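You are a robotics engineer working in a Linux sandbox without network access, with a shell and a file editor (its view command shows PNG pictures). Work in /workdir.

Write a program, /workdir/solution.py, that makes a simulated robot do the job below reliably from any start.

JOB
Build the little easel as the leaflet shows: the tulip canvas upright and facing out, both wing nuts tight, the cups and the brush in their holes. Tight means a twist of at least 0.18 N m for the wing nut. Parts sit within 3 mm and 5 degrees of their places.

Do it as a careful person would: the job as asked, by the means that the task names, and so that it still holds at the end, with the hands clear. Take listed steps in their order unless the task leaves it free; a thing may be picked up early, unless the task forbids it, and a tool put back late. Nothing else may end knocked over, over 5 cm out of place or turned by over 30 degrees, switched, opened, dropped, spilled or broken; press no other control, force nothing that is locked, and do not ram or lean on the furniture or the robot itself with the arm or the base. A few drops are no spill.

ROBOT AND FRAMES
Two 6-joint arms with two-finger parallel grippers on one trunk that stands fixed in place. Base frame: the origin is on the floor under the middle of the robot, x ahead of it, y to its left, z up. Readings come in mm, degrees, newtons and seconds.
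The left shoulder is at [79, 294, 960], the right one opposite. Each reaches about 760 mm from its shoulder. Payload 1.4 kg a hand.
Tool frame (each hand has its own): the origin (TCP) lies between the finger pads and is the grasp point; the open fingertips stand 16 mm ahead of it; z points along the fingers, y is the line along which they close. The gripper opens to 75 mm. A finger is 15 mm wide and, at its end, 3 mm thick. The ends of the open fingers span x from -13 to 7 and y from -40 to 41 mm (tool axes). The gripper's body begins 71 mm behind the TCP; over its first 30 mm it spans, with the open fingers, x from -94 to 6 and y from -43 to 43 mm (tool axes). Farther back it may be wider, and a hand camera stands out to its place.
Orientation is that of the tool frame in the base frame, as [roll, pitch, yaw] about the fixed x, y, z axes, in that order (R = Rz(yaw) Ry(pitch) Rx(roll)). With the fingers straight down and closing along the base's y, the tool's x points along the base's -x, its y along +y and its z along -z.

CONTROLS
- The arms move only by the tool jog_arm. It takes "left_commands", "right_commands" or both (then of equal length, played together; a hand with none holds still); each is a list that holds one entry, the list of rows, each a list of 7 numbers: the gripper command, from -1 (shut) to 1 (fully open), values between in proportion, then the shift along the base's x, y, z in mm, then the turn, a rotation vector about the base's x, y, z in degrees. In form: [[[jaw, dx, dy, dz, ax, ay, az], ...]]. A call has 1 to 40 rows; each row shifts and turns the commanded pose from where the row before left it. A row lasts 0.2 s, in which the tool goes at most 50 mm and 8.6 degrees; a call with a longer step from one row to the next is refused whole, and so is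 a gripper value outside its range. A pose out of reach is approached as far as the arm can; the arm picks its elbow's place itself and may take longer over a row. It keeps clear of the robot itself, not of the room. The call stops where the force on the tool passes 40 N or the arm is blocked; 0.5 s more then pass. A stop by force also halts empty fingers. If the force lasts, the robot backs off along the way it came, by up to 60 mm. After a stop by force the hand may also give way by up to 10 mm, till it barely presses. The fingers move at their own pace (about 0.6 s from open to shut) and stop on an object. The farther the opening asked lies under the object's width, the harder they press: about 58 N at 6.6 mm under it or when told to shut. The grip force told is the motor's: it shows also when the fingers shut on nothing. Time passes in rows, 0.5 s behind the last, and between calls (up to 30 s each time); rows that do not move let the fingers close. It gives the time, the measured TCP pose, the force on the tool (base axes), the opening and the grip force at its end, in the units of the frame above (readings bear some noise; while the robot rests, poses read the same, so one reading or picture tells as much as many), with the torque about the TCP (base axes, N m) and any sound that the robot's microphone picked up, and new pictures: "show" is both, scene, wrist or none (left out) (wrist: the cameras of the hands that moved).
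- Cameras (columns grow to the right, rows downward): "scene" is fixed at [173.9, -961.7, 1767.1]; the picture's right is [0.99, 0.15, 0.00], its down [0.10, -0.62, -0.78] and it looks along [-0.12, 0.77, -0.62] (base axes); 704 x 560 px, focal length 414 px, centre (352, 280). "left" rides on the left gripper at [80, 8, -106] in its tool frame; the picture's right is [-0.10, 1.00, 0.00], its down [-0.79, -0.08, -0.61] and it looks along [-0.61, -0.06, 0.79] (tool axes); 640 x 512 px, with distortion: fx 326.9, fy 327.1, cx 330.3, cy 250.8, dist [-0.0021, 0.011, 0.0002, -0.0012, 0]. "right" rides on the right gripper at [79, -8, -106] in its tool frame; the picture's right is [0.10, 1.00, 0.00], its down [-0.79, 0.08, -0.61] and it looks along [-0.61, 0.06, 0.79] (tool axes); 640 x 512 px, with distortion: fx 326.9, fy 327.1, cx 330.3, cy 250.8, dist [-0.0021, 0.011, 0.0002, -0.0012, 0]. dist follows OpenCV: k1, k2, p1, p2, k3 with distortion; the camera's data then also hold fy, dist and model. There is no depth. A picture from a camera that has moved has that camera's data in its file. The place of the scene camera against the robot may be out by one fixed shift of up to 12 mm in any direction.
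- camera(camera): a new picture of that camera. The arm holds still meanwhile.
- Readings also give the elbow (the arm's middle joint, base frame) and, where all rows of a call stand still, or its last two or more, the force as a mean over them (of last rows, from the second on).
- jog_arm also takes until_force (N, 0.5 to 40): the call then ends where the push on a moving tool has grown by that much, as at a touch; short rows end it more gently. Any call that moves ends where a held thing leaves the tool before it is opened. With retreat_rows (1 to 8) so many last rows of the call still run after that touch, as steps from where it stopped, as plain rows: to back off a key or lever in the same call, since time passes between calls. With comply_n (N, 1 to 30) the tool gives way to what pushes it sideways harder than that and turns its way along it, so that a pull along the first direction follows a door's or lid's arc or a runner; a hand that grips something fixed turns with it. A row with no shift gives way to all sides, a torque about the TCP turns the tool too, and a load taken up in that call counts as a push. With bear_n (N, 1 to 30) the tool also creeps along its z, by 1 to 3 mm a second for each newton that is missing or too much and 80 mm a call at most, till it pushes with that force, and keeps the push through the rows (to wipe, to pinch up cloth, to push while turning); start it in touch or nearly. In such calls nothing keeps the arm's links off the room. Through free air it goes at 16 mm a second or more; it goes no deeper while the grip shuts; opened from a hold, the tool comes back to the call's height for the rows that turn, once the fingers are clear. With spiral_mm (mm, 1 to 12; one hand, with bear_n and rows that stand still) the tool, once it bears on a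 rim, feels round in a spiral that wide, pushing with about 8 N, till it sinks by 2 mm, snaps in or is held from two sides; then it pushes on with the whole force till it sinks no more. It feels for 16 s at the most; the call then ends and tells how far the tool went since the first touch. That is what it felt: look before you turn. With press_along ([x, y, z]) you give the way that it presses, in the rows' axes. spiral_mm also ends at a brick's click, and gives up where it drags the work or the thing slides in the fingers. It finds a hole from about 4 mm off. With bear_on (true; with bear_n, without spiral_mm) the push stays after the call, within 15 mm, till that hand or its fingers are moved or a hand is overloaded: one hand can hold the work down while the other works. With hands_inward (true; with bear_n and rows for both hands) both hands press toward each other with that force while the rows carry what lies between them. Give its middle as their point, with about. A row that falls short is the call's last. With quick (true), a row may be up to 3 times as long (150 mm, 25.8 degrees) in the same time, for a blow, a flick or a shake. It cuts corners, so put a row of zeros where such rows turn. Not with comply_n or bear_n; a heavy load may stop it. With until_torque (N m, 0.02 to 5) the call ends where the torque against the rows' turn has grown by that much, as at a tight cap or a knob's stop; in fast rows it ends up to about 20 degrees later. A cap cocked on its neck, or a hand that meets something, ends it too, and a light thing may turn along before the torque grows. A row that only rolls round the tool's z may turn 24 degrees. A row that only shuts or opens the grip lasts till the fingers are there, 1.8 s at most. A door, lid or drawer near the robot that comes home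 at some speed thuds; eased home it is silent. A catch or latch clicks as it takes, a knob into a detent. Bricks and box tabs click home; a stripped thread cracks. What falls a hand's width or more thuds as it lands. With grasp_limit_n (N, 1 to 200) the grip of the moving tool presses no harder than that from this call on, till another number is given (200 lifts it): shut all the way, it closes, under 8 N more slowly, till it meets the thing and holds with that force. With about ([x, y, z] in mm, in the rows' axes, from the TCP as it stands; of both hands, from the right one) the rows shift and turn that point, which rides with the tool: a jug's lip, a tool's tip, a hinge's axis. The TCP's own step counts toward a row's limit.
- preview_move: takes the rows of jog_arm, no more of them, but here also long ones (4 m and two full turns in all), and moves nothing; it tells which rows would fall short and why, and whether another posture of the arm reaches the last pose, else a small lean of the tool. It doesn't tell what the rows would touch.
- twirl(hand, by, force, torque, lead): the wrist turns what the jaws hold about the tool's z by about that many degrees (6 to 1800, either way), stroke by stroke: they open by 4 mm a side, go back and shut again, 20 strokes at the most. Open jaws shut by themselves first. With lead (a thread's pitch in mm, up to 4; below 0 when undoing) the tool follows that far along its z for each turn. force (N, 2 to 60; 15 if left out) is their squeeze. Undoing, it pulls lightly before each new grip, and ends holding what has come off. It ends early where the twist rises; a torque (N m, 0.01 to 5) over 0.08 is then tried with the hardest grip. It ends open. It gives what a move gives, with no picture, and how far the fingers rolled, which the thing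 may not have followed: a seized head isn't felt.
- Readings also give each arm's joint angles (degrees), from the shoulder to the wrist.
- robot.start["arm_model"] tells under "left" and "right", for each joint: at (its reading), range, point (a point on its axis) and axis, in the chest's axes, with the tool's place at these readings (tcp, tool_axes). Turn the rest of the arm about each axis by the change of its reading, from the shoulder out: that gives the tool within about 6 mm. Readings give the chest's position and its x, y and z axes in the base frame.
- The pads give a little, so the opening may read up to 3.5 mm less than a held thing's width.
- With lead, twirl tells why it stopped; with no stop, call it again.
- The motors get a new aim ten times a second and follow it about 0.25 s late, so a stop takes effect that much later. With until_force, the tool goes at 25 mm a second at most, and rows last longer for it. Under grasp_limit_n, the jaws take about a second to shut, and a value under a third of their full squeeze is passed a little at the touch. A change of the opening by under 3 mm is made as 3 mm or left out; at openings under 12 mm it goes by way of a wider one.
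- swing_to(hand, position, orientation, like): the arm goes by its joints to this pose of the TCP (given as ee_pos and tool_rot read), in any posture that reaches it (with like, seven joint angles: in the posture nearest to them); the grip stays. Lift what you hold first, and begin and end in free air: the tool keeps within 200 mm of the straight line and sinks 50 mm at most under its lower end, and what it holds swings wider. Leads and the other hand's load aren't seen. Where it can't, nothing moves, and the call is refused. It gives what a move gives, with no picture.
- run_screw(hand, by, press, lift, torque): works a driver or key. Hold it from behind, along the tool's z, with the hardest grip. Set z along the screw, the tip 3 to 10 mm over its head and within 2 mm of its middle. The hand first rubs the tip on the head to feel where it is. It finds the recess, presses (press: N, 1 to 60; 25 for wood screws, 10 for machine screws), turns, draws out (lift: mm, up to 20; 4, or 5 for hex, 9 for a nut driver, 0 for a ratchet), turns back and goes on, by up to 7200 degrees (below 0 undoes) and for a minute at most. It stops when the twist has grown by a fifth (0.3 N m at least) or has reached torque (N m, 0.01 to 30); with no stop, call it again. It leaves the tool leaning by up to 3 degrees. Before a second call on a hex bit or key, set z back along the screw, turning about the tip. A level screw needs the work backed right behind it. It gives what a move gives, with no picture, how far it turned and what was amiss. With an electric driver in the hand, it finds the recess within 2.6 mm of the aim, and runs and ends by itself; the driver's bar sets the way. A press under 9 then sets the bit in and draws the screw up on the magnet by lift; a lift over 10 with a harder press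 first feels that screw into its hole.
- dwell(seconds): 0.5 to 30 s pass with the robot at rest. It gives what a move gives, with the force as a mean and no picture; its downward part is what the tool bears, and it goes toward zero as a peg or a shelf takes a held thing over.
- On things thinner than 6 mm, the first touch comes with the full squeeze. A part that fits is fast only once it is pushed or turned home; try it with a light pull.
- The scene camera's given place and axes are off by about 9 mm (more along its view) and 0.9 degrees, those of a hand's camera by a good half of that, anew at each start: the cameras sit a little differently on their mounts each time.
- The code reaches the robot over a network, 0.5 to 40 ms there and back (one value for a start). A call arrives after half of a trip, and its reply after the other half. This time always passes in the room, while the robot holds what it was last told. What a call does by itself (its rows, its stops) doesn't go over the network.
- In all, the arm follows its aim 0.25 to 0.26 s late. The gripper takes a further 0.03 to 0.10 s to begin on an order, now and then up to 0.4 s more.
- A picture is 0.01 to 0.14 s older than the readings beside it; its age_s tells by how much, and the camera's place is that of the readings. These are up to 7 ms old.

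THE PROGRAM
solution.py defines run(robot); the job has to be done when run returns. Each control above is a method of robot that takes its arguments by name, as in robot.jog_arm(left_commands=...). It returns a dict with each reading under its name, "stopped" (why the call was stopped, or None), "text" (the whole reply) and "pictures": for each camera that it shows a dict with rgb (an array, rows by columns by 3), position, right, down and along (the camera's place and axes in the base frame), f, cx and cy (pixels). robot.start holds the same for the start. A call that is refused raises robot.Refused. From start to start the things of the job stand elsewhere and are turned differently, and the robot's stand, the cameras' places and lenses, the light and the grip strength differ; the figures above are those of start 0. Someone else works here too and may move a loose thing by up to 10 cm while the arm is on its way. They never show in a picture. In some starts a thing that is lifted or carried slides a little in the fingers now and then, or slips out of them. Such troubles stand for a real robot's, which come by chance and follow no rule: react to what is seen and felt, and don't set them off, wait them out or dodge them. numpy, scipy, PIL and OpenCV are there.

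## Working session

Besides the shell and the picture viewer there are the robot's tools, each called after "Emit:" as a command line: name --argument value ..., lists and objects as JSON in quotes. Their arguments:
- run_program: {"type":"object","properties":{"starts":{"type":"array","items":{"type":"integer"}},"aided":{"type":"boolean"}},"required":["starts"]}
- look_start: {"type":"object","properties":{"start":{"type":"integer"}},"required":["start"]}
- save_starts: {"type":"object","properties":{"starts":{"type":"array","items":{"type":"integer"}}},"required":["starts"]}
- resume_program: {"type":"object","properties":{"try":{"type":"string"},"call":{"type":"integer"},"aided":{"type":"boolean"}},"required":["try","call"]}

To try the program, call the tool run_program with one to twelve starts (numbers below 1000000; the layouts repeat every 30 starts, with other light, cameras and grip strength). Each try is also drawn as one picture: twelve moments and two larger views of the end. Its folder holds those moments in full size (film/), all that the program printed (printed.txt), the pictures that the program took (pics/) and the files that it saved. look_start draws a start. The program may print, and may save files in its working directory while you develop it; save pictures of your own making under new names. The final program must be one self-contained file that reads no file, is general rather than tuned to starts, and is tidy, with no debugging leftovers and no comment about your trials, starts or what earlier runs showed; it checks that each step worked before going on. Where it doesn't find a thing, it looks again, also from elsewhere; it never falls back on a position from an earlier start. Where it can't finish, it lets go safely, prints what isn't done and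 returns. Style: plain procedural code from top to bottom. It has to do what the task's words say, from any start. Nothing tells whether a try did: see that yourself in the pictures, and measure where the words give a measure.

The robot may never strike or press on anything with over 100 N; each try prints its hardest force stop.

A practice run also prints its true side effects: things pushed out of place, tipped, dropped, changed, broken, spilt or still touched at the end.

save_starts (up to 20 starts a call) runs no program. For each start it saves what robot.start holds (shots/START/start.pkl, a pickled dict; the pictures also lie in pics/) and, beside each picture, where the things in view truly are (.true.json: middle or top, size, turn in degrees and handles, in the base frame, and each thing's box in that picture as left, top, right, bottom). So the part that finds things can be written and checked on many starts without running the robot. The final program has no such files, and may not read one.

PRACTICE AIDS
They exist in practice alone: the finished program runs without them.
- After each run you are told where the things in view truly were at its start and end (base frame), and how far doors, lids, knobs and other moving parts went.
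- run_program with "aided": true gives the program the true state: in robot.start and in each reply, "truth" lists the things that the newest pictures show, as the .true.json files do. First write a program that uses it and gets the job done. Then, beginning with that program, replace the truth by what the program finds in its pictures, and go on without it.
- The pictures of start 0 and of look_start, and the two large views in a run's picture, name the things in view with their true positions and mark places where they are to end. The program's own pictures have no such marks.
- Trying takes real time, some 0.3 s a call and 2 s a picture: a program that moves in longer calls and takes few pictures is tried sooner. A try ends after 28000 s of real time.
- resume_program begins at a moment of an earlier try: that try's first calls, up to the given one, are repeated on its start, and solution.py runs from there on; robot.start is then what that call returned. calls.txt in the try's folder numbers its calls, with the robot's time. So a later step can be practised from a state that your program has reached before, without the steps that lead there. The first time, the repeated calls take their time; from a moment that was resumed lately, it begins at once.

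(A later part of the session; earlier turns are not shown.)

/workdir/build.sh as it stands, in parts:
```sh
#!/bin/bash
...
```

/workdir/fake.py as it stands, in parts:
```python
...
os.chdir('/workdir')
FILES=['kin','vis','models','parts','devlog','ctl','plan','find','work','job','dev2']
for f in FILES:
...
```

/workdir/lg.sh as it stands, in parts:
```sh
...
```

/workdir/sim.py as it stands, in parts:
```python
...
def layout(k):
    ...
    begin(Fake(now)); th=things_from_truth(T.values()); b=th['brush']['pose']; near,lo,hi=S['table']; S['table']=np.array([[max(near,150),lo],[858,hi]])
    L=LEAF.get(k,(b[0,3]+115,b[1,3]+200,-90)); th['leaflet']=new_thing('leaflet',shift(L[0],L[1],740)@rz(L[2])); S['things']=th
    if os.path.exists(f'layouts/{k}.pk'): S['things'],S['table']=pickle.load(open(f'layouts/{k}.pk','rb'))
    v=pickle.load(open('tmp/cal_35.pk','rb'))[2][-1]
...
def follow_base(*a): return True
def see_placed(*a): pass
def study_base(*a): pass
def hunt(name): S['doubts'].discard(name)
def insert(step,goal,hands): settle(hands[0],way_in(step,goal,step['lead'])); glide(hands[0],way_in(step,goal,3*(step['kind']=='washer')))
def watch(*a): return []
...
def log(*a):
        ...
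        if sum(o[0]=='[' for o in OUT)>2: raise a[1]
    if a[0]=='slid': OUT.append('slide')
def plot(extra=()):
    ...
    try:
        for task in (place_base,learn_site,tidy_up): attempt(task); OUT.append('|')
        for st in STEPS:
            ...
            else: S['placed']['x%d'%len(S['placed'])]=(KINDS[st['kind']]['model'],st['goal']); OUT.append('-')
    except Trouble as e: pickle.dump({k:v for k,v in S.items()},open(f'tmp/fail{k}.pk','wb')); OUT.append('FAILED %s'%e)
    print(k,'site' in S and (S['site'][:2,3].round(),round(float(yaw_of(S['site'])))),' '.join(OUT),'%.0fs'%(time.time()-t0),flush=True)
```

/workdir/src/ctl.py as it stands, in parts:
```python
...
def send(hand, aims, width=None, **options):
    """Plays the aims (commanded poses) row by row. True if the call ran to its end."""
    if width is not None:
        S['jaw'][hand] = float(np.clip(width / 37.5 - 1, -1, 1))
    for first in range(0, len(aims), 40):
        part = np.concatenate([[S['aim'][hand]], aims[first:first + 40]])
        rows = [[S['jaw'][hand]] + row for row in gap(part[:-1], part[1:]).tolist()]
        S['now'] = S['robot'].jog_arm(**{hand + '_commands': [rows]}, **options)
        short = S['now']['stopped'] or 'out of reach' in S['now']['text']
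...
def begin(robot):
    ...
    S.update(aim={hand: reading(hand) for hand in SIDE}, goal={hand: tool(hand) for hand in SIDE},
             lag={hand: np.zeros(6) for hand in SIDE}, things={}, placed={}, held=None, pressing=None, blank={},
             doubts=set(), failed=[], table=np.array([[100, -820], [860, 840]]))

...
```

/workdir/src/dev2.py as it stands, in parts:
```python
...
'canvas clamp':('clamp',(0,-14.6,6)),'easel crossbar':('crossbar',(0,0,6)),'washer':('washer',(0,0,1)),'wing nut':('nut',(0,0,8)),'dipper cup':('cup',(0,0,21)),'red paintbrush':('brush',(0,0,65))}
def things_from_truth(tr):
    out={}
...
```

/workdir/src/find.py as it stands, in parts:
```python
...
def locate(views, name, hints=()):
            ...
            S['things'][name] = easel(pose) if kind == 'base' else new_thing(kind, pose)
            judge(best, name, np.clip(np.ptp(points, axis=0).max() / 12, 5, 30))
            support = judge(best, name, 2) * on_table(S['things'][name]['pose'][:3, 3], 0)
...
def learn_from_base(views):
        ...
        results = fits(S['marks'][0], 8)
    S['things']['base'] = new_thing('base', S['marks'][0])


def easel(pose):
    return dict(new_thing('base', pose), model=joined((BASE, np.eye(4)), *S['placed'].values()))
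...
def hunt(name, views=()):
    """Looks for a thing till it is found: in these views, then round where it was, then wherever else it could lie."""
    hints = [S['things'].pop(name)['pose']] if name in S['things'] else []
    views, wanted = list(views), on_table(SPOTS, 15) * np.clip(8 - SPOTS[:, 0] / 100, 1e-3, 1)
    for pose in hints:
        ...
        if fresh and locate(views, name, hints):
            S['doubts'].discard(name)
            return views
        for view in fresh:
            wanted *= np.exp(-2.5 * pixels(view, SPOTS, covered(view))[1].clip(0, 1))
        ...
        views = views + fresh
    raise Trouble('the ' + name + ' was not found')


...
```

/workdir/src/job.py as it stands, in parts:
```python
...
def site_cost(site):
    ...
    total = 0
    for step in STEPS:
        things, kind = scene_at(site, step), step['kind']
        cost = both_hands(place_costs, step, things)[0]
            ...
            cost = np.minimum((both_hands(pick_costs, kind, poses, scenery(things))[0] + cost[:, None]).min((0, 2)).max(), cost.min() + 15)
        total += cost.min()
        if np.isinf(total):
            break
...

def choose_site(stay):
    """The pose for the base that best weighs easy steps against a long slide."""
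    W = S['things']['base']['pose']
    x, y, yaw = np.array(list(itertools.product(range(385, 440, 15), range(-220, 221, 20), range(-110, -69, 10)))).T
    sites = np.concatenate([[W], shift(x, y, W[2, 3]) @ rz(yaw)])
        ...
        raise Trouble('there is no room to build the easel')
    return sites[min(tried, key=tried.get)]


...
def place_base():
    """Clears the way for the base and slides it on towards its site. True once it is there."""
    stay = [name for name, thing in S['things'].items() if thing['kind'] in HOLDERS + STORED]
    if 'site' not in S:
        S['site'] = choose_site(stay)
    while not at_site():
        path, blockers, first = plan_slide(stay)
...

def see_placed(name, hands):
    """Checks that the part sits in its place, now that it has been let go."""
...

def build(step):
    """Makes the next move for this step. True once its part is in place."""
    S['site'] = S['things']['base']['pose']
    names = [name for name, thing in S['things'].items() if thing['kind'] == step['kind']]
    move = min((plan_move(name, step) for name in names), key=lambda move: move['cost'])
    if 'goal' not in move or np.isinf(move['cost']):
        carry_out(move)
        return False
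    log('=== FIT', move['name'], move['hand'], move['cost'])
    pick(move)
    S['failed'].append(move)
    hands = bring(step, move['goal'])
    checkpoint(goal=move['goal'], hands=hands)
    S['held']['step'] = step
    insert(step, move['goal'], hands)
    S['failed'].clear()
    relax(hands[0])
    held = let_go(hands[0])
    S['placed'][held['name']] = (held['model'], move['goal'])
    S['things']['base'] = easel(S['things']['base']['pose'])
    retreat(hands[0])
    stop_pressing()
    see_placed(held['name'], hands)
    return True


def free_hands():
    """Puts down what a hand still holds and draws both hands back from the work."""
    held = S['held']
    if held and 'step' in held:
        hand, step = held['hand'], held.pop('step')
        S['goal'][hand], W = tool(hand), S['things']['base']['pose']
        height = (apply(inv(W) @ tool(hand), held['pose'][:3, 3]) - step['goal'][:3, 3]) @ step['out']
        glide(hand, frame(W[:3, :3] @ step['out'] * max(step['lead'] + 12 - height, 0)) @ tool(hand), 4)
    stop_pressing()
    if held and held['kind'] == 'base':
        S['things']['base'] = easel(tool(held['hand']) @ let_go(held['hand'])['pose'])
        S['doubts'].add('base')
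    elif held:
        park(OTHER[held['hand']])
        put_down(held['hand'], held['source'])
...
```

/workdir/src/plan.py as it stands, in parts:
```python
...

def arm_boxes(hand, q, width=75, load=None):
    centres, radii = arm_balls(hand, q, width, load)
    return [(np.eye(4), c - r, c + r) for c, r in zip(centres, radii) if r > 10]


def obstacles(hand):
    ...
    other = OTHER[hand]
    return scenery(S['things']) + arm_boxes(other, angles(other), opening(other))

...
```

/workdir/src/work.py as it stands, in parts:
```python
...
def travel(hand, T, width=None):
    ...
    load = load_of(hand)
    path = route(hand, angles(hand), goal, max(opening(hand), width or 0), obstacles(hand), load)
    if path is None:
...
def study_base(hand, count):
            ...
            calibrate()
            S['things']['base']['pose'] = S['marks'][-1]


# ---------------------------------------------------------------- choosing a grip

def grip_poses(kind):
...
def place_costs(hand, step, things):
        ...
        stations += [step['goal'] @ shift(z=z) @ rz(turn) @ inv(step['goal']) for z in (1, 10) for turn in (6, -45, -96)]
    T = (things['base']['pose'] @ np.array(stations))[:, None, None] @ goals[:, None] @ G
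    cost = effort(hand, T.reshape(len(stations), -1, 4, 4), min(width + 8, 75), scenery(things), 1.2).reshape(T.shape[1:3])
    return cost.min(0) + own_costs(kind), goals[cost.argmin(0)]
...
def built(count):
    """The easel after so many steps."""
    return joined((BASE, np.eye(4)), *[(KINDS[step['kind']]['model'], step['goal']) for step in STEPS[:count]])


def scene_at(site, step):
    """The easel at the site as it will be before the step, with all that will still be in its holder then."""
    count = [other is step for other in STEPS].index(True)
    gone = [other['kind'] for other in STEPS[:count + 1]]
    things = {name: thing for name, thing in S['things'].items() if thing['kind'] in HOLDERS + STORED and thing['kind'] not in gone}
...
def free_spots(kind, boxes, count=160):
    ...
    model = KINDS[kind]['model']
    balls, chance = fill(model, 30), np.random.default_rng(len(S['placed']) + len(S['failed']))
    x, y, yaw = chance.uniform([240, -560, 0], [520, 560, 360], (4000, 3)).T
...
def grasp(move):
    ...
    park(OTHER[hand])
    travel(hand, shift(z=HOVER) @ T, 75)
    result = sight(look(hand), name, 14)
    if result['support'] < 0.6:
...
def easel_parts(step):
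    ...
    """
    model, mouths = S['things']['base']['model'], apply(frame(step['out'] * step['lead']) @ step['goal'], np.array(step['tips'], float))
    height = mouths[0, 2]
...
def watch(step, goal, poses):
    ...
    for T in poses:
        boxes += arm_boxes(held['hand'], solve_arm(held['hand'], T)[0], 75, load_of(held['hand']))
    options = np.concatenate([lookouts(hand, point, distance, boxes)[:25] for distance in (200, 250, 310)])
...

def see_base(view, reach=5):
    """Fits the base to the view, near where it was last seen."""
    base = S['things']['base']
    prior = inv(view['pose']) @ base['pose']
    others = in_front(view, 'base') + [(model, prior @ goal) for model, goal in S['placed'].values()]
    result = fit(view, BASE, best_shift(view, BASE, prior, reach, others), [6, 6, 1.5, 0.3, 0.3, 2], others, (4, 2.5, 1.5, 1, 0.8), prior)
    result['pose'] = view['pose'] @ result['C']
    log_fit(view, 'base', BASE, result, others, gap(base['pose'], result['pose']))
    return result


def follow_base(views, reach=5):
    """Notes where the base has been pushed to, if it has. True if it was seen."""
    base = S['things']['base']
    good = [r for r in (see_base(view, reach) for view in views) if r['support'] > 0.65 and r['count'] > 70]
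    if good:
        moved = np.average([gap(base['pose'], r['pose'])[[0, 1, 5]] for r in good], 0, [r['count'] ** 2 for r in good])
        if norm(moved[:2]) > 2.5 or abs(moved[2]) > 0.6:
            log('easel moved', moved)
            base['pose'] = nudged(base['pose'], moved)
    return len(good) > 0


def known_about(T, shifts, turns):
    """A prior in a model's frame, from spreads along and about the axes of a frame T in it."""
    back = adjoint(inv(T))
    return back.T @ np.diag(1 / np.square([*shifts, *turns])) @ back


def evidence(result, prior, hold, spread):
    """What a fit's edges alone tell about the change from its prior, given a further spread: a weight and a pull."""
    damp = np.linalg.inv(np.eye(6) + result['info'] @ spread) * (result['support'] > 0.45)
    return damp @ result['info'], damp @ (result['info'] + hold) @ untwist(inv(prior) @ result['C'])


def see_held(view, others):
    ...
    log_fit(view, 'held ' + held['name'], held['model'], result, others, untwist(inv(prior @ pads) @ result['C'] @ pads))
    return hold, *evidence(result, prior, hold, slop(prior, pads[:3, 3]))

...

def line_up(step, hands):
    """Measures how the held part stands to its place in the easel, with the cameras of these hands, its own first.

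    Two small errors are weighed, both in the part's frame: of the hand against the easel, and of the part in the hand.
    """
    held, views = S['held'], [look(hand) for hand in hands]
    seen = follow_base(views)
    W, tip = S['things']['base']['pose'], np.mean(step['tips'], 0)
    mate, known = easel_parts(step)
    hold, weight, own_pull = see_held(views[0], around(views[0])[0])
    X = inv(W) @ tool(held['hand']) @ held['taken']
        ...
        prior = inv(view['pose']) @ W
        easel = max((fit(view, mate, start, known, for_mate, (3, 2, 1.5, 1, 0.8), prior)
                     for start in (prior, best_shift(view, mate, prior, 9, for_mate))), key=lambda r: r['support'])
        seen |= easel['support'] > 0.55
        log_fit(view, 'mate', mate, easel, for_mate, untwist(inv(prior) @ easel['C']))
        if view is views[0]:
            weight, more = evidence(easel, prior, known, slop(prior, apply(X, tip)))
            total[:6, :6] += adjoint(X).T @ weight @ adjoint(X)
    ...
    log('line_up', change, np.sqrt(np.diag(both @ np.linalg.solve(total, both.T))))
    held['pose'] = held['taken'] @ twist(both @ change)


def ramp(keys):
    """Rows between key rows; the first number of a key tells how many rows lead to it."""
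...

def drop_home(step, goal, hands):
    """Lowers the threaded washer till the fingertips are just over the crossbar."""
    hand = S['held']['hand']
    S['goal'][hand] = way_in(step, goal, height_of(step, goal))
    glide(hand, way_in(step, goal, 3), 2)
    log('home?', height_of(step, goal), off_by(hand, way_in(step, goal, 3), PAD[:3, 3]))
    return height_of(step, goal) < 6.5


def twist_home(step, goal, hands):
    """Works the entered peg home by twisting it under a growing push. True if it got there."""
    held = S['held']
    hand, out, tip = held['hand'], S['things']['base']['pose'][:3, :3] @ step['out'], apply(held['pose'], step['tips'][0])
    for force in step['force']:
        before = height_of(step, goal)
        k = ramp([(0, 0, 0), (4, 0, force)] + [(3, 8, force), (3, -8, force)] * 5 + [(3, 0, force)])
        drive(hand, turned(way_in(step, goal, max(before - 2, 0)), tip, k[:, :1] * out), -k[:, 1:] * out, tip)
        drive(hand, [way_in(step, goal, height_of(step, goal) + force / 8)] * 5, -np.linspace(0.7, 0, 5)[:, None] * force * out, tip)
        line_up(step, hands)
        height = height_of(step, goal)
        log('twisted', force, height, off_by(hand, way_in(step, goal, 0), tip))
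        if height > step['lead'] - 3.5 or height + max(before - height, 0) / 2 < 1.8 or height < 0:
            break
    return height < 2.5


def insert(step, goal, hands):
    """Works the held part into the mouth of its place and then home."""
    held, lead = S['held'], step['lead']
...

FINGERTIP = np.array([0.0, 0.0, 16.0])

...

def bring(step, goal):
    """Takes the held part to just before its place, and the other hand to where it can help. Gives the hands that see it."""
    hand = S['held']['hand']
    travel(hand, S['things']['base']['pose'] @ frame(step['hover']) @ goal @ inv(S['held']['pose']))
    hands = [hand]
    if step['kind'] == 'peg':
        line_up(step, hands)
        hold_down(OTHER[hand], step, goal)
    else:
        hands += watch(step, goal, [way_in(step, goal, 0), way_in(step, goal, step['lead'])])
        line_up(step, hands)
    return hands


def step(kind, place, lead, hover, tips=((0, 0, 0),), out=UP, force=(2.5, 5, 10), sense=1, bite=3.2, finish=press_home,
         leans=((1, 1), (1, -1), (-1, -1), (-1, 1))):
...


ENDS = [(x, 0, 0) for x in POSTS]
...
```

```bash
cd /workdir && cp -r src src_bak2 && cat > tmp/ed1.py <<'E'
import re
def sub(path, old, new, count=1):
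    s=open(path).read()
    assert s.count(old)>=1, (path, old[:60])
    assert count!=1 or s.count(old)==1, ('many', path, old[:60])
    open(path,'w').write(s.replace(old,new))
def cut(path, start, end, new=''):
    s=open(path).read(); i=s.index(start); j=s.index(end,i) if end else len(s)
    open(path,'w').write(s[:i]+new+s[j:])
W,J,F,C,P='src/work.py','src/job.py','src/find.py','src/ctl.py','src/plan.py'
E
cat > tmp/e2.py <<'E'
exec(open('tmp/ed1.py').read())
sub(C,"things={}, placed={}, held=None, pressing=None, blank={},\n             doubts=set(), failed=[], table=np.array([[100, -820], [860, 840]]))",
 "things={}, held=None, blank={}, doubts=set(), failed=[], keep_off=[],\n             table=np.array([[100, -820], [860, 840]]), prepared=0, done=0, unchecked=None, upset=False)")
sub(P,"""def arm_boxes(hand, q, width=75, load=None):
    centres, radii = arm_balls(hand, q, width, load)
    return [(np.eye(4), c - r, c + r) for c, r in zip(centres, radii) if r > 10]
""","""def arm_boxes(hand, q, width=75, load=None, margin=0):
    centres, radii = arm_balls(hand, q, width, load)
    return [(np.eye(4), c - r - margin, c + r + margin) for c, r in zip(centres, radii) if r > 5]
""")
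sub(P,"return scenery(S['things']) + arm_boxes(other, angles(other), opening(other))","return scenery(S['things']) + S['keep_off'] + arm_boxes(other, angles(other), opening(other), margin=25)")
sub(W,"max(opening(hand), width or 0), obstacles(hand), load)","width or opening(hand), obstacles(hand), load)")
sub(W,"""    travel(hand, shift(z=HOVER) @ T, 75)
    result = sight""","""    roomy = clearance(hand, solve_arm(hand, shift(z=np.array([HOVER - 10, HOVER])) @ T)[0], 75, obstacles(hand)).min() > 8
    travel(hand, shift(z=HOVER) @ T, 75 if roomy else wide(thing['kind'], askew))
    result = sight""")
sub(W,"np.random.default_rng(len(S['placed']) + len(S['failed']))","np.random.default_rng(S['done'] + len(S['failed']))")
# the easel as a model: only the base's own edges are fitted
sub(W,"""    return joined((BASE, np.eye(4)), *[(KINDS[step['kind']]['model'], step['goal']) for step in STEPS[:count]])
""","""    return joined((BASE, np.eye(4)), *[(KINDS[step['kind']]['model'], step['goal']) for step in STEPS[:count]])


def easel(pose):
    \"\"\"The base with all that has been fitted to it; it is recognised by its own edges alone.\"\"\"
    return {'kind': 'base', 'model': dict(BASE, solids=built(S['done'])['solids']), 'pose': pose}
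""")
cut(F,"def easel(pose):","SPOTS = ")
sub(F,"S['things']['base'] = new_thing('base', S['marks'][0])","S['things']['base'] = easel(S['marks'][0])")
sub(W,"""    model, mouths = S['things']['base']['model'], apply""","""    model, mouths = built(S['done']), apply""")
cut(W,"def see_base(view, reach=5):","def known_about",'''def see_base(view, reach=5):
    """Fits the base to the view, near where it was last seen."""
    base = S['things']['base']
    prior, others = inv(view['pose']) @ base['pose'], in_front(view, 'base')
    start = best_shift(view, base['model'], prior, reach, others)
    result = fit(view, base['model'], start, [6, 6, 1.5, 0.3, 0.3, 2], others, (4, 2.5, 1.5, 1, 0.8), prior)
    result['pose'] = view['pose'] @ result['C']
    log_fit(view, 'base', base['model'], result, others, gap(base['pose'], result['pose']))
    return result


def follow_base(views, reach=5):
    """Notes where the base has been pushed to, if it has. True if it was seen."""
    base = S['things']['base']
    good = [r for r in (see_base(view, reach) for view in views) if r['support'] > 0.65 and r['count'] > 70]
    if good:
        moved = np.average([gap(base['pose'], r['pose'])[[0, 1, 5]] for r in good], 0, [r['count'] ** 2 for r in good])
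        if norm(moved[:2]) > 2.5 or abs(moved[2]) > 0.6:
            log('easel moved', moved)
            base['pose'] = nudged(base['pose'], moved)
    return len(good) > 0


def see_mate(view, step, others):
    """Fits the part of the easel that the step's part goes into."""
    mate, known = easel_parts(step)
    prior = inv(view['pose']) @ S['things']['base']['pose']
    starts = (prior, best_shift(view, mate, prior, 9, others))
    result = max((fit(view, mate, start, known, others, (3, 2, 1.5, 1, 0.8), prior) for start in starts), key=lambda r: r['support'])
    log_fit(view, 'mate', mate, result, others, untwist(inv(prior) @ result['C']))
    return result


''')
sub(W,"""        easel = max((fit(view, mate, start, known, for_mate, (3, 2, 1.5, 1, 0.8), prior)
                     for start in (prior, best_shift(view, mate, prior, 9, for_mate))), key=lambda r: r['support'])
        seen |= easel['support'] > 0.55
        log_fit(view, 'mate', mate, easel, for_mate, untwist(inv(prior) @ easel['C']))
""","""        mate = see_mate(view, step, for_mate)
        seen |= mate['support'] > 0.4
""")
s=open(W).read(); i=s.index("def line_up"); j=s.index("def ramp"); b=s[i:j]
b=b.replace("mate, known = easel_parts(step)","known = easel_parts(step)[1]").replace("evidence(easel,","evidence(mate,").replace("easel['","mate['")
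b=b.replace("hold, weight, own_pull = see_held","support, hold, weight, own_pull = see_held")
b=b.replace("""    held['pose'] = held['taken'] @ twist(both @ change)
""","""    held['pose'] = held['taken'] @ twist(both @ change)
    return support > 0.5
""").replace("""and of the part in the hand.
""","""and of the part in the hand.
    True if the part was seen in the hand.
""")
open(W,'w').write(s[:i]+b+s[j:])
sub(W,"    return hold, *evidence(result","    return result['support'], hold, *evidence(result")
cut(W,"def drop_home","def insert",'''def drop_home(step, goal, hands):
    """Lowers the washer till the fingertips are just over the crossbar. True if it is seen to be on the stud."""
    held = S['held']
    S['goal'][held['hand']] = way_in(step, goal, height_of(step, goal))
    glide(held['hand'], way_in(step, goal, 3), 2)
    seen = line_up(step, hands)
    off = off_by(held['hand'], way_in(step, goal, 0), held['pose'][:3, 3])
    log('home?', seen, off, (tool(held['hand']) @ held['pose'])[2, 2])
    return seen and norm(off[:2]) < 3 and off[2] < 6.5


def twist_in(step, goal, hands):
    """Twists the entered peg on, under a push that the loose base can bear. True if it is far enough in to stay."""
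    held = S['held']
    hand, out, tip = held['hand'], S['things']['base']['pose'][:3, :3] @ step['out'], apply(held['pose'], step['tips'][0])
    for force in step['force']:
        k = ramp([(0, 0, force / 2), (2, 0, force)] + [(3, 8, force), (3, -8, force)] * 4 + [(3, 0, force)])
        drive(hand, turned(way_in(step, goal, max(height_of(step, goal) - 2, 0)), tip, k[:, :1] * out), -k[:, 1:] * out, tip)
        drive(hand, [way_in(step, goal, height_of(step, goal))] * 3)
        line_up(step, hands)
        depth = step['lead'] - height_of(step, goal)
        log('twisted', force, depth, off_by(hand, way_in(step, goal, 0), tip))
        if not 1.5 < depth < 6:
            break
    return depth > 3


''')
cut(W,"FINGERTIP = ","def step(",'''def bring(step, goal):
    """Takes the held part to just before its place, and the other hand to where it can watch. Gives the hands that see it."""
    hand = S['held']['hand']
    travel(hand, S['things']['base']['pose'] @ frame(step['hover']) @ goal @ inv(S['held']['pose']))
    hands = [hand] + watch(step, goal, [way_in(step, goal, 0), way_in(step, goal, step['lead'])])
    line_up(step, hands)
    return hands


# ---------------------------------------------------------------- checking a fitted part, and pinching a peg home

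def see_fitted(view, name, step):
    """How the part that was let go sits in the easel, or None if the view doesn't show it there; and the easel's pose."""
    thing = S['things'][name]
    follow_base([view])
    thing['pose'] = S['things']['base']['pose'] @ thing['seat']
    mate, slide = see_mate(view, step, in_front(view, 'base')), 4 * (step['kind'] == 'peg')
    prior, others = mate['C'] @ thing['seat'], in_front(view, name)
    hold = firmness(thing['seat'], 1.2 + slide * np.abs(step['out']), (1.5, 1.5, 1.5))
    starts = [mate['C'] @ frame(step['out'] * way * slide) @ thing['seat'] for way in {0, -1, 1, -2, -3, 2} if slide or way == 0]
    part = max((fit(view, thing['model'], start, hold, others, (3, 2, 1.5, 1, 0.8)) for start in starts), key=lambda r: r['support'])
    seat, line = inv(mate['C']) @ part['C'], unit(apply(inv(mate['C']), (0, 0, 0)) - thing['seat'][:3, 3])
    off = gap(thing['seat'], seat)[:3] * (1 - np.abs(step['out']) * (slide > 0))
    log_fit(view, 'placed ' + name, thing['model'], part, others, gap(step['goal'], seat))
    log('placed', name, view['hand'], mate['support'], part['count'], part['support'], gap(step['goal'], seat)[:3], norm(off - line * (off @ line)))
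    there = part['support'] > 0.56 and part['count'] > 20 and norm(off - line * (off @ line)) < 3
    return seat if there else None, view['pose'] @ mate['C']


def is_there(name, step):
    """True if a hand's camera shows the part in its place, from where the hands are or from another side."""
    for turn, hand in enumerate([S['things'][name]['by'], OTHER[S['things'][name]['by']]] * 3):
        if turn > 1:
            poses = lookouts(hand, S['things'][name]['pose'][:3, 3], 160 + 20 * turn, obstacles(hand))
            if len(poses) == 0:
                continue
            travel(hand, poses[0], 75)
        if see_fitted(look(hand), name, step)[0] is not None:
            return True
    return False


PINCH = np.array([-3.0, 0.0, 7.0])


def pinch_costs(hand, step, things):
    """The least cost of setting the fingers before a peg and behind its upright, first straight and then askew.

    Gives that cost and, in the base's frame, the tool's two poses; the hand comes from the upright's outer side.
    """
    outward = 90 - 90 * np.sign(step['goal'][0, 3])
    flip, pitch, roll, askew = np.array([(180 * (pitch > 0), pitch, roll, askew) for pitch in (-46, -50, -55, -60, 60, 63)
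                                         for roll in (0, -4, 4) for askew in (-33, 33)]).T
    poses = np.array([step['goal'] @ shift(y=-4) @ rx(roll) @ rz(outward + flip + turn) @ ry(-pitch) @ frame(R=DOWN) @ frame(-PINCH)
                      for turn in (0 * askew, askew)])
    stations = np.concatenate([poses, shift(y=-8) @ poses[:1], shift(y=-8) @ poses[:1] @ shift(z=-30), poses[1:] @ shift(z=-30)])
    cost = effort(hand, things['base']['pose'] @ stations, 75, scenery(things)) + np.abs(roll) / 4 + (pitch > 0)
    return cost.min(), poses[:, cost.argmin()]


def pinch(hand, start, end, width):
    """Shuts the fingers bit by bit from that opening on, while the tool goes from start to end, and opens them again."""
    aims = forward(hand, beyond(hand, solve_arm(hand, between(start, end, 10))[0]))
    rows = gap(np.concatenate([[S['aim'][hand]], aims[:-1]]), aims)
    set_grip(hand, width + 4, 2, grasp_limit_n=200)
    S['now'] = S['robot'].jog_arm(**{hand + '_commands': [np.column_stack([np.linspace(width, 29, 10) / 37.5 - 1, rows]).tolist()]})
    S['aim'][hand], S['goal'][hand] = aims[-1], end
    log_call(hand, np.concatenate([aims[:1], aims]), {})
    set_grip(hand, 25, 4)
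    log('pinched', opening(hand), S['now'][hand + '_gripper_force'], gap(end, tool(hand)))
    set_grip(hand, 68)


def pinch_home(name, step):
    """Squeezes the entered peg into its upright. True once it is seen to be home.

    The straight pinch ends when the peg's tip comes out behind and meets the finger; the askew one leaves room for the tip.
    """
    costs, poses = both_hands(pinch_costs, step, S['things'])
    log('pinch', costs)
    if np.isinf(costs.min()):
        raise Trouble('there is no room to press the ' + name + ' home')
    hand, (straight, askew) = list(SIDE)[costs.argmin()], poses[costs.argmin()]
    park(OTHER[hand])
    travel(hand, S['things']['base']['pose'] @ shift(y=-6) @ straight @ shift(z=-30), 75)
    for attempt in range(5):
        seat, W = see_fitted(look(hand), name, step)
        log_truth(name)
        if seat is not None:
            S['things'][name]['seat'] = seat
        proud = (S['things'][name]['seat'] - step['goal'])[:3, 3] @ step['out']
        if seat is not None and proud < 1.5 + 0.3 * attempt or seat is None and attempt > 0:
            break
        if proud > 6:
            settle(hand, W @ shift(y=1 - proud / 2) @ straight, PINCH, 1.5, tries=2, width=75)
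            pinch(hand, S['goal'][hand], W @ shift(y=-1) @ straight, 38 + proud)
        glide(hand, W @ straight)
        settle(hand, W @ shift(y=-1) @ askew, PINCH, 1.5, tries=2)
        pinch(hand, S['goal'][hand], W @ askew, 44)
        glide(hand, W @ straight, width=75)
        glide(hand, W @ straight @ shift(z=-30))
    return seat is not None and proud < 2.7


''')
sub(W,"(0, -1, 0), (7, 9, 10, 11, 11, 12, 12, 13, 14, 15, 16, 18),\n                 bite=1.5, finish=twist_home,","(0, -1, 0), (2.5, 3, 3.5),\n                 bite=1.2, finish=twist_in,")
sub(W,"""        boxes += arm_boxes(held['hand'], solve_arm(held['hand'], T)[0], 75, load_of(held['hand']))""","""        boxes += arm_boxes(held['hand'], solve_arm(held['hand'], T)[0], 75, load_of(held['hand']), 20)""")
sub(W,"""            S['things']['base']['pose'] = S['marks'][-1]
""","""            S['things']['base']['pose'] = S['marks'][-1]
        elif result['support'] < 0.5 and result['count'] > 100:
            S['doubts'].add('base')
            raise Trouble('the base is not where it was')
""")
sub(W,"""    T = (things['base']['pose'] @ np.array(stations))[:, None, None] @ goals[:, None] @ G
""","""    T = (things['base']['pose'] @ np.array(stations))[:, None, None] @ goals[:, None] @ G
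""")
# ---- job
sub(J,"""def choose_site(stay):
    \"\"\"The pose for the base that best weighs easy steps against a long slide.\"\"\"
    W = S['things']['base']['pose']
""","""def fixtures():
    return [name for name, thing in S['things'].items() if thing['kind'] in HOLDERS + STORED]


def choose_site():
    \"\"\"Settles on the pose for the base that best weighs easy steps against a long slide.\"\"\"
    W, stay = S['things']['base']['pose'], fixtures()
""")
sub(J,"    return sites[min(tried, key=tried.get)]\n","    S['site'] = sites[min(tried, key=tried.get)]\n    return True\n")
sub(J,"""    stay = [name for name, thing in S['things'].items() if thing['kind'] in HOLDERS + STORED]
    if 'site' not in S:
        S['site'] = choose_site(stay)
""","    stay = fixtures()\n")
sub(J,"    for step in STEPS:\n        things, kind = scene_at(site, step), step['kind']","    for step in STEPS[S['done']:]:\n        things, kind = scene_at(site, step), step['kind']")
sub(J,"""        total += cost.min()
""","""        total += cost.min() + (both_hands(pinch_costs, step, things)[0].min() if kind == 'peg' else 0)
""")
cut(J,"def see_placed",None,'''def build(step):
    """Makes the next move for this step."""
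    S['site'] = S['things']['base']['pose']
    names = [name for name, thing in S['things'].items() if thing['kind'] == step['kind']]
    move = min((plan_move(name, step) for name in names), key=lambda move: move['cost'])
    if 'goal' not in move or np.isinf(move['cost']):
        return carry_out(move)
    log('=== FIT', move['name'], move['hand'], move['cost'])
    pick(move)
    S['failed'].append(move)
    hands = bring(step, move['goal'])
    checkpoint(goal=move['goal'], hands=hands)
    S['held']['step'] = step
    insert(step, move['goal'], hands)
    S['failed'].pop()
    release(step, move['goal'])


def release(step, goal):
    """Lets go of the part in the easel, and notes it as still to be checked."""
    hand = S['held']['hand']
    seat = frame(step['out'] * height_of(step, goal) * (step['kind'] == 'peg')) @ goal
    relax(hand)
    held = let_go(hand)
    S['things'][held['name']] = dict(new_thing(held['kind'], S['things']['base']['pose'] @ seat), seat=seat, by=hand)
    S['unchecked'] = held['name']
    retreat(hand)


def check(step):
    """Counts the step as done if its part is seen in its place; else the part has to be sought."""
    name = S['unchecked']
    there = step['kind'] == 'nut' or is_there(name, step)
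    log_truth(name)
    if there and step['kind'] == 'peg' and not pinch_home(name, step):
        raise Trouble('the ' + name + ' would not go home')
    S['unchecked'] = None
    if not there:
        S['doubts'].add(name)
        raise Trouble('the ' + name + ' did not stay in its place')
    del S['things'][name]
    S.update(done=S['done'] + 1, failed=[])
    S['things']['base'] = easel(S['things']['base']['pose'])


def free_hands():
    """Puts down what a hand still holds and draws both hands back from the work."""
    held = S['held']
    if held and 'step' in held:
        hand, step = held['hand'], held.pop('step')
        S['goal'][hand], W = tool(hand), S['things']['base']['pose']
        goal = min(step['goal'] @ KINDS[held['kind']]['same'], key=lambda goal: norm(gap(W @ goal, tool(hand) @ held['pose'])[3:]))
        glide(hand, frame(W[:3, :3] @ step['out'] * max(step['lead'] + 12 - height_of(step, goal), 0)) @ tool(hand), 4)
        if held['kind'] == 'peg' and height_of(step, goal) < step['lead'] + 2:
            release(step, goal)
    if S['held'] and held['kind'] == 'base':
        S['things']['base'] = easel(tool(held['hand']) @ let_go(held['hand'])['pose'])
        S['doubts'].add('base')
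    elif S['held']:
        park(OTHER[held['hand']])
        put_down(held['hand'], held['source'])
    for hand in SIDE:
        if tool(hand)[2, 3] < TABLE + 230:
            S['lag'][hand] = np.zeros(6)
            retreat(hand, 30)
    S['upset'] = False


PREPARATIONS = (choose_site, place_base, learn_site, tidy_up)


def work_on():
    """Does the one thing that is due next."""
    if S['upset']:
        free_hands()
    elif S['doubts']:
        hunt(min(S['doubts']))
    elif S['unchecked']:
        check(STEPS[S['done']])
    elif S['prepared'] < len(PREPARATIONS):
        S['prepared'] += PREPARATIONS[S['prepared']]()
    elif norm(gap(S['marks'][-1], S['things']['base']['pose']) * [1, 1, 0, 0, 0, 2]) > 35:
        S['prepared'] = 0
    else:
        build(STEPS[S['done']])


def finish_step():
    """Works till one more step is done, and sorts out whatever goes wrong on the way."""
    done, troubles = S['done'], []
    while S['done'] == done:
        try:
            checkpoint()
            work_on()
            troubles.append(None)
        except Trouble as trouble:
            log('TROUBLE', trouble)
            S['upset'] = True
            troubles.append(trouble)
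        if len(troubles) > 70 or sum(map(bool, troubles)) > 9:
            raise next(filter(None, troubles[::-1]), Trouble('the parts keep getting in each other\\'s way'))


def run(robot):
    begin(robot)
    try:
        survey()
        while S['done'] < len(STEPS):
            finish_step()
        print('The easel is built.')
    except Trouble as trouble:
        print('Stopped because', trouble, '- still to be fitted:', ', '.join(step['kind'] for step in STEPS[S['done']:]))
        with contextlib.suppress(Trouble):
            free_hands()
    for hand in SIDE:
        with contextlib.suppress(Trouble):
            park(hand)
''')
# hunting the base keeps off where it may now be
sub(F,"""    hints = [S['things'].pop(name)['pose']] if name in S['things'] else []
""","""    if name == 'base':
        for hand in SIDE:
            park(hand)
        top = bounds(S['things'][name]['model'])[:, 1, 2].max()
        S['keep_off'] = [(inv(S['things'][name]['pose']), np.array([-225, -180, -30]), np.array([225, 180, top]))]
    lost = S['things'].pop(name, None)
    hints = [lost['pose']] if lost else []
""")
sub(F,"""            S['doubts'].discard(name)
            return views""","""            S['doubts'].discard(name)
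            S['keep_off'] = []
            return views""")
sub(F,"""    raise Trouble('the ' + name + ' was not found')
""","""    S['things'].update({name: lost} if lost else {})
    raise Trouble('the ' + name + ' was not found')
""")
sub(F,"""            judge(best, name, np.clip""","""            judge(best, name, np.clip""")
E
python tmp/e2.py && cat > src/dev3.py <<'E'


LIMIT = 4
def run(robot):
    import glob
    t = robot.start['time']; found = []
    for d in sorted(glob.glob('/workdir/runs/0*')):
        if os.path.exists(d + '/calls.txt') and int(d.split('/')[-1][:3]) >= 34:
            for line in open(d + '/calls.txt'):
                w = line.split()
                if w and w[0].isdigit() and abs(float(w[1]) - t) < 0.06 and os.path.exists(d + '/state_%s.pk' % w[0]): found.append((int(w[0]), d))
    n, d = max(found)
    restore(robot, d + '/state_%d.pk' % n); log('resumed', d, n)
    if 'done' not in S:
        S.update(done=len(S.pop('placed')), prepared=4, unchecked=None, keep_off=[], upset=False); S['things']['base'] = easel(S['things']['base']['pose'])
    try:
        while S['done'] < LIMIT: finish_step()
        print('done', S['done'])
    except Trouble as trouble: print('stopped', trouble)
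    for hand in SIDE: look(hand)
    log_truth()
E
./build.sh find.py job.py dev3.py; sed -n 1,12p runs/034_start7/calls.txt; cat lint.py
```

```text
TWICE run
1 2.8 s jog_arm
2 5.9 s jog_arm
3 7.4 s jog_arm
4 7.4 s camera
5 9.0 s jog_arm
6 9.0 s camera
7 10.6 s jog_arm
8 10.6 s camera
9 12.8 s jog_arm
10 12.8 s camera
11 14.5 s jog_arm
12 14.5 s camera
import ast,builtins,sys,symtable
src=open('/workdir/solution.py').read(); top=symtable.symtable(src,'s','exec')
names={s.get_name() for s in top.get_symbols() if s.is_assigned() or s.is_imported() or s.is_namespace()}|set(dir(builtins)); used=set()
def walk(t):
    for s in t.get_symbols():
        if s.is_global() and s.is_referenced():
            used.add(s.get_name())
            if s.get_name() not in names: print('UNDEFINED',s.get_name(),'in',t.get_name())
    for c in t.get_children(): walk(c)
walk(top)
defs=[n.name for n in ast.parse(src).body if isinstance(n,ast.FunctionDef)]
for d in set(defs):
    if defs.count(d)>1: print('TWICE',d)
if len(sys.argv)>1: print('unused',sorted(names-used-set(dir(builtins))))
exec(compile(src,'solution.py','exec'),{})
```

```bash
cd /workdir && export OMP_NUM_THREADS=1 && cat > tmp/e3.py <<'E'
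exec(open('tmp/ed1.py').read())
sub(C,"""    if width is not None:
        S['jaw'][hand] = float(np.clip(width / 37.5 - 1, -1, 1))
    for first in range(0, len(aims), 40):
        part = np.concatenate([[S['aim'][hand]], aims[first:first + 40]])
        rows = [[S['jaw'][hand]] + row for row in gap(part[:-1], part[1:]).tolist()]
""","""    jaws = np.zeros(len(aims)) + (S['jaw'][hand] if width is None else np.clip(width / 37.5 - 1, -1, 1))
    S['jaw'][hand] = jaws[-1]
    for first in range(0, len(aims), 40):
        part = np.concatenate([[S['aim'][hand]], aims[first:first + 40]])
        rows = np.column_stack([jaws[first:first + 40], gap(part[:-1], part[1:])]).tolist()
""")
cut(W,"def pinch(hand","def pinch_home",'''def pinch(hand, end, width):
    """Shuts the fingers bit by bit from that opening on, while the tool goes to end, and opens them again."""
    poses = np.concatenate([[S['goal'][hand]] * 3, between(S['goal'][hand], end, 10), [end] * 4])
    S['goal'][hand] = end
    send(hand, forward(hand, beyond(hand, solve_arm(hand, poses)[0])), ramp([(0, width + 8), (3, width), (10, 29), (3, 25)])[:, 0], grasp_limit_n=200)
    log('pinched', opening(hand), S['now'][hand + '_gripper_force'], gap(end, tool(hand)))
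    set_grip(hand, 68)


''')
sub(W,"pinch(hand, S['goal'][hand], W @ shift(y=-1)","pinch(hand, W @ shift(y=-1)")
sub(W,"pinch(hand, S['goal'][hand], W @ askew","pinch(hand, W @ askew")
s=open('sim.py').read()
s=s.replace("def see_placed(*a): pass","""def is_there(*a): return True
def see_fitted(view,name,step):
    t=S['things'][name]; t['looks']=t.get('looks',0)+1
    return frame(step['out']*(14 if t['looks']==1 else 0))@step['goal'],S['things']['base']['pose']""")
s=s.replace("way_in(step,goal,3*(step['kind']=='washer'))","way_in(step,goal,{'washer':3,'peg':14}.get(step['kind'],0))")
i=s.index("        for task in (place_base"); j=s.index("    except Trouble as e")
s=s[:i]+"""        while S['done']<len(STEPS):
            if any(t['kind']==STEPS[S['done']]['kind'] for t in S['things'].values()): finish_step()
            else: S['done']+=1; S['things']['base']=easel(S['things']['base']['pose']); OUT.append('-')
"""+s[j:]
s=s.replace("    if a[0]=='slid':","    if a[0]=='pinch': OUT.append('pinch%.0f/%.0f'%tuple(a[1]))\n    if a[0]=='slid':")
s=s.replace("S['things']=th\n","th['base']=easel(th['base']['pose']); S['things']=th\n")
s=s.replace("def study_base(*a): pass","def study_base(*a): pass")
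open('sim.py','w').write(s)
s=open('fake.py').read().replace(",'dev2']","]"); open('fake.py','w').write(s)
E
python tmp/e3.py; ./build.sh find.py job.py dev3.py; (timeout 550 python sim.py 7,12 > tmp/simA.txt 2>&1 &) ; timeout 550 python sim.py 14,19 > tmp/simB.txt 2>&1; sleep 5; cat tmp/simA.txt tmp/simB.txt
```

```text
TWICE run
Traceback (most recent call last):
  File "/workdir/sim.py", line 55, in <module>
    layout(k); t0=time.time(); OUT.clear()
    ~~~~~~^^^
  File "/workdir/sim.py", line 16, in layout
    begin(Fake(now)); th=things_from_truth(T.values()); b=th['brush']['pose']; near,lo,hi=S['table']; S['table']=np.array([[max(near,150),lo],[858,hi]])
                         ^^^^^^^^^^^^^^^^^
NameError: name 'things_from_truth' is not defined
Traceback (most recent call last):
  File "/workdir/sim.py", line 55, in <module>
    layout(k); t0=time.time(); OUT.clear()
    ~~~~~~^^^
  File "/workdir/sim.py", line 16, in layout
    begin(Fake(now)); th=things_from_truth(T.values()); b=th['brush']['pose']; near,lo,hi=S['table']; S['table']=np.array([[max(near,150),lo],[858,hi]])
                         ^^^^^^^^^^^^^^^^^
NameError: name 'things_from_truth' is not defined
```

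```bash
cd /workdir && export OMP_NUM_THREADS=1 && python - <<'E'
s=open('src/dev2.py').read(); i=s.index('def things_from_truth'); j=s.index('\ndef ',i+5)
print(s[:j])
open('fake.py','a').write('\n'+s[:j]+'\n')
E
(timeout 550 python sim.py 7,12 > tmp/simA.txt 2>&1 &) ; timeout 550 python sim.py 14,19 > tmp/simB.txt 2>&1; sleep 5; cat tmp/simA.txt tmp/simB.txt
```

```text
TRUE={'easel base':('base',(0,0,-13)),'easel upright':('upright',(0,0,82.5)),'ledge peg':('peg',(0,-1,0)),'canvas ledge':('ledge',(0,-10.25,13)),'tulip canvas':('canvas',(0,0,45)),
'canvas clamp':('clamp',(0,-14.6,6)),'easel crossbar':('crossbar',(0,0,6)),'washer':('washer',(0,0,1)),'wing nut':('nut',(0,0,8)),'dipper cup':('cup',(0,0,21)),'red paintbrush':('brush',(0,0,65))}
def things_from_truth(tr):
    out={}
    for t in tr:
        if t['name'] not in TRUE: continue
        kind,c=TRUE[t['name']]; P=shift(*t['centre'])@rz(t['yaw'])@(ry(90) if kind=='upright' else np.eye(4))@inv(frame(c))
        name=kind if kind not in('upright','peg','washer','nut','cup') else kind+(' 2' if kind+' 1' in out else ' 1')
        out[name]=dict(kind=kind,model=KINDS[kind]['model'],pose=P)
    b,c=out['brush']['pose'][:3,3],out['canvas']['pose'][:3,3]
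    out['rack']=dict(kind='rack',model=RACK,pose=shift(b[0],b[1],TABLE)); out['stand']=dict(kind='stand',model=STAND,pose=shift(c[0],c[1],TABLE)@rz(-90))
    out['leaflet']=dict(kind='leaflet',model=shape(10,block(-5,100,-230,230,0,80),block(40,200,-230,230,80,170),block(90,200,-230,230,170,270)),pose=shift(b[0]+105,b[1]+230,TABLE))
    S['table']=(b[0]-348,b[1]-400,b[1]+800)
    return out
SURVEY = [(400, 370, 1020, 5, 25), (300, 330, 1000, 0, 0), (300, 200, 990, -90, 0), (330, 110, 1000, -80, 22), (400, 110, 1020, -15, 25), (310, 100, 990, -20, 0)]
7 (array([435.,  16.]), -90) slide uprL1 uprL2 pegL3 pinch3/inf mv(peg 1 l 7) pegR3 pinchinf/inf [there is no room to press the peg 1 home] pinchinf/inf [there is no room to press the peg 1 home] pinchinf/inf [there is no room to press the peg 1 home] FAILED there is no room to press the peg 1 home 13s
12 (array([405.,  36.]), -90) slide mv(peg 1 r 14 a-25) uprL1 uprL2 pegR3 pinch3/inf mv(peg 2 r 10) pegR3 pinchinf/3 ledR4 canL2 claL2 croL2 wasR4 wasR3 mv(nut 1 r 7) nutL2 mv(nut 2 l 8) nutL3 cupL1 cupR2 bruR1 16s
14 (array([405., -36.]), -90) mv(cup 1 r 5) slide mv(peg 1 l 11 a8) uprL1 uprL1 pegL3 pinch3/inf mv(peg 2 l 7) pegR3 pinchinf/inf [there is no room to press the peg 2 home] pinchinf/inf [there is no room to press the peg 2 home] pinchinf/inf [there is no room to press the peg 2 home] FAILED there is no room to press the peg 2 home 20s
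19 (array([390.,  36.]), -90) mv(peg 1 r 8) mv(peg 2 l 7) mv(nut 2 r 6) slide uprL1 uprL1 pegL3 pinch1/inf pegR3 pinchinf/3 mv(ledge r 9) ledL4 canL2 claL4 croR2 wasR3 wasR3 nutR3 mv(nut 1 l 8) nutL2 cupR1 cupR1 bruR1 27s
```

Emit:
resume_program --try "034_start12" --call 145 --aided true

```text
start 12: the program ran to its end; ended at 549 s after 117 calls; force stops 0; side effects: none; picture: runs/035_start12/film.png
truly, at the start (base frame, mm): easel base middle [442.0, 33.0, 753.0], turned -95.0 degrees; canvas ledge middle [453.0, -378.0, 753.0], turned -170.0 degrees; tulip canvas middle [525.0, 260.0, 790.0], turned -90.0 degrees; canvas clamp middle [425.0, 306.0, 746.0], turned -88.0 degrees; easel crossbar middle [387.0, -197.0, 746.0], turned -70.0 degrees; red paintbrush middle [515.0, -180.0, 809.0], turned -90.0 degrees; easel upright middle [355.0, 288.0, 748.0], turned 90.0 degrees; ledge peg middle [604.0, 104.0, 747.0], turned -9.0 degrees; washer middle [515.0, -235.0, 757.0], turned -90.0 degrees; dipper cup middle [224.0, -307.0, 761.0], turned 78.0 degrees; easel upright middle [259.0, 248.0, 748.0], turned 87.0 degrees; ledge peg middle [593.0, -50.0, 747.0], turned 120.0 degrees; washer middle [515.0, -280.0, 757.0], turned -90.0 degrees; dipper cup middle [309.0, -138.0, 761.0], turned -17.0 degrees; wing nut middle [276.0, -245.0, 748.0], turned 26.0 degrees; wing nut middle [218.0, 48.0, 748.0], turned 23.0 degrees
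truly, at the end (base frame, mm): easel base middle [409.0, 27.0, 753.0], turned -90.0 degrees; canvas ledge middle [453.0, -378.0, 753.0], turned -170.0 degrees; tulip canvas middle [525.0, 260.0, 790.0], turned -90.0 degrees; canvas clamp middle [425.0, 306.0, 746.0], turned -88.0 degrees; easel crossbar middle [387.0, -197.0, 746.0], turned -70.0 degrees; red paintbrush middle [515.0, -180.0, 809.0], turned -90.0 degrees; easel upright middle [443.0, -28.0, 848.0], turned 91.0 degrees; dipper cup middle [224.0, -307.0, 761.0], turned 78.0 degrees; easel upright middle [444.0, 82.0, 848.0], turned 88.0 degrees; ledge peg middle [434.0, -29.0, 788.0], turned -89.0 degrees; wing nut middle [218.0, 48.0, 748.0], turned 23.0 degrees; leaflet middle [751.0, -41.0, 873.0], turned -89.0 degrees
done 4
```

```bash
cd /workdir; ./lg.sh 035 170
```

```text
## runs/035_start12
[145] resumed /workdir/runs/034_start12 145
[145] === FIT peg 2 right 2.54
[168] entered? 0 -3.38 [ 1.27 -1.09  3.09]
[172] twisted 2.5 4.53 [-15.48  -0.16   2.72]
[176] twisted 3 6.3 [-13.71  -0.18   2.59]
[181] placed peg 2 right 0.78 121 0.93 [  0.48 -15.95   0.92] 0.98
[181]   TRUTH ledge peg [-55.22  12.04  22.  ] yaw 0.0 tilt 2 [780.0, 795.0]
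[181] pinch [2.97  inf]
[184] placed peg 2 left 0.59 105 0.86 [ -0.07 -13.28  -0.43] 0.43
[184]   TRUTH ledge peg [-55.22  12.04  22.  ] yaw 0.0 tilt 2 [780.0, 795.0]
[187] pinched 41.0 56.1 [ 0.48 -0.47  0.6   0.07  0.13  0.16]
[192] pinched 38.2 57.2 [ 0.65  1.18 -0.99  0.37  0.5   0.98]
[196] placed peg 2 left 0.67 83 0.94 [ 0.2  -0.22  0.07] 0.49
[196]   TRUTH ledge peg [-55.  26.  22.] yaw -4.0 tilt 1 [781.0, 795.0]
[196] === MOVE peg 1 right 10.54 0.0 [ 318.1  -286.84]
[213] === FIT peg 1 right 3.65
[234] entered? 0 -3.79 [ 2.41 -0.43  2.14]
[238] twisted 2.5 5.2 [-14.79   0.3    0.94]
[242] twisted 3 6.41 [-13.59  -0.07   0.64]
[247] placed peg 1 right 0.89 121 0.93 [  0.55 -13.86   0.59] 0.77
[247]   TRUTH ledge peg [-55.  26.  22.] yaw -4.0 tilt 1 [781.0, 795.0]
[247]   TRUTH ledge peg [55. 13. 22.] yaw -1.0 tilt 2 [780.0, 795.0]
[247] pinch [ inf 3.09]
[250] placed peg 1 right 0.73 86 0.74 [  0.59 -12.39  -0.45] 0.45
[250]   TRUTH ledge peg [-55.  26.  22.] yaw -4.0 tilt 1 [781.0, 795.0]
[250]   TRUTH ledge peg [55. 13. 22.] yaw -1.0 tilt 2 [780.0, 795.0]
[252] pinched 41.0 57.0 [-0.78  1.46  1.35 -0.09  0.17 -0.31]
[256] pinched 38.2 56.8 [ 0.01  0.86 -0.84 -0.05  0.55 -0.48]
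[260] placed peg 1 right 0.8 72 0.92 [ 0.12 -0.23 -0.18] 0.26
[260]   TRUTH ledge peg [-55.  26.  22.] yaw -4.0 tilt 1 [781.0, 795.0]
[260]   TRUTH ledge peg [56. 25. 22.] yaw 1.0 tilt 0 [781.0, 795.0]
[262]   TRUTH easel base [  0.   0. -13.] yaw 0.0 tilt 0 [740.0, 766.0]
[262]   TRUTH easel upright [55. 34. 82.] yaw -179.0 tilt 0 [748.0, 949.0]
[262]   TRUTH easel upright [-55.  35.  82.] yaw 178.0 tilt 0 [748.0, 949.0]
[262]   TRUTH ledge peg [56. 25. 22.] yaw 1.0 tilt 0 [781.0, 795.0]
```

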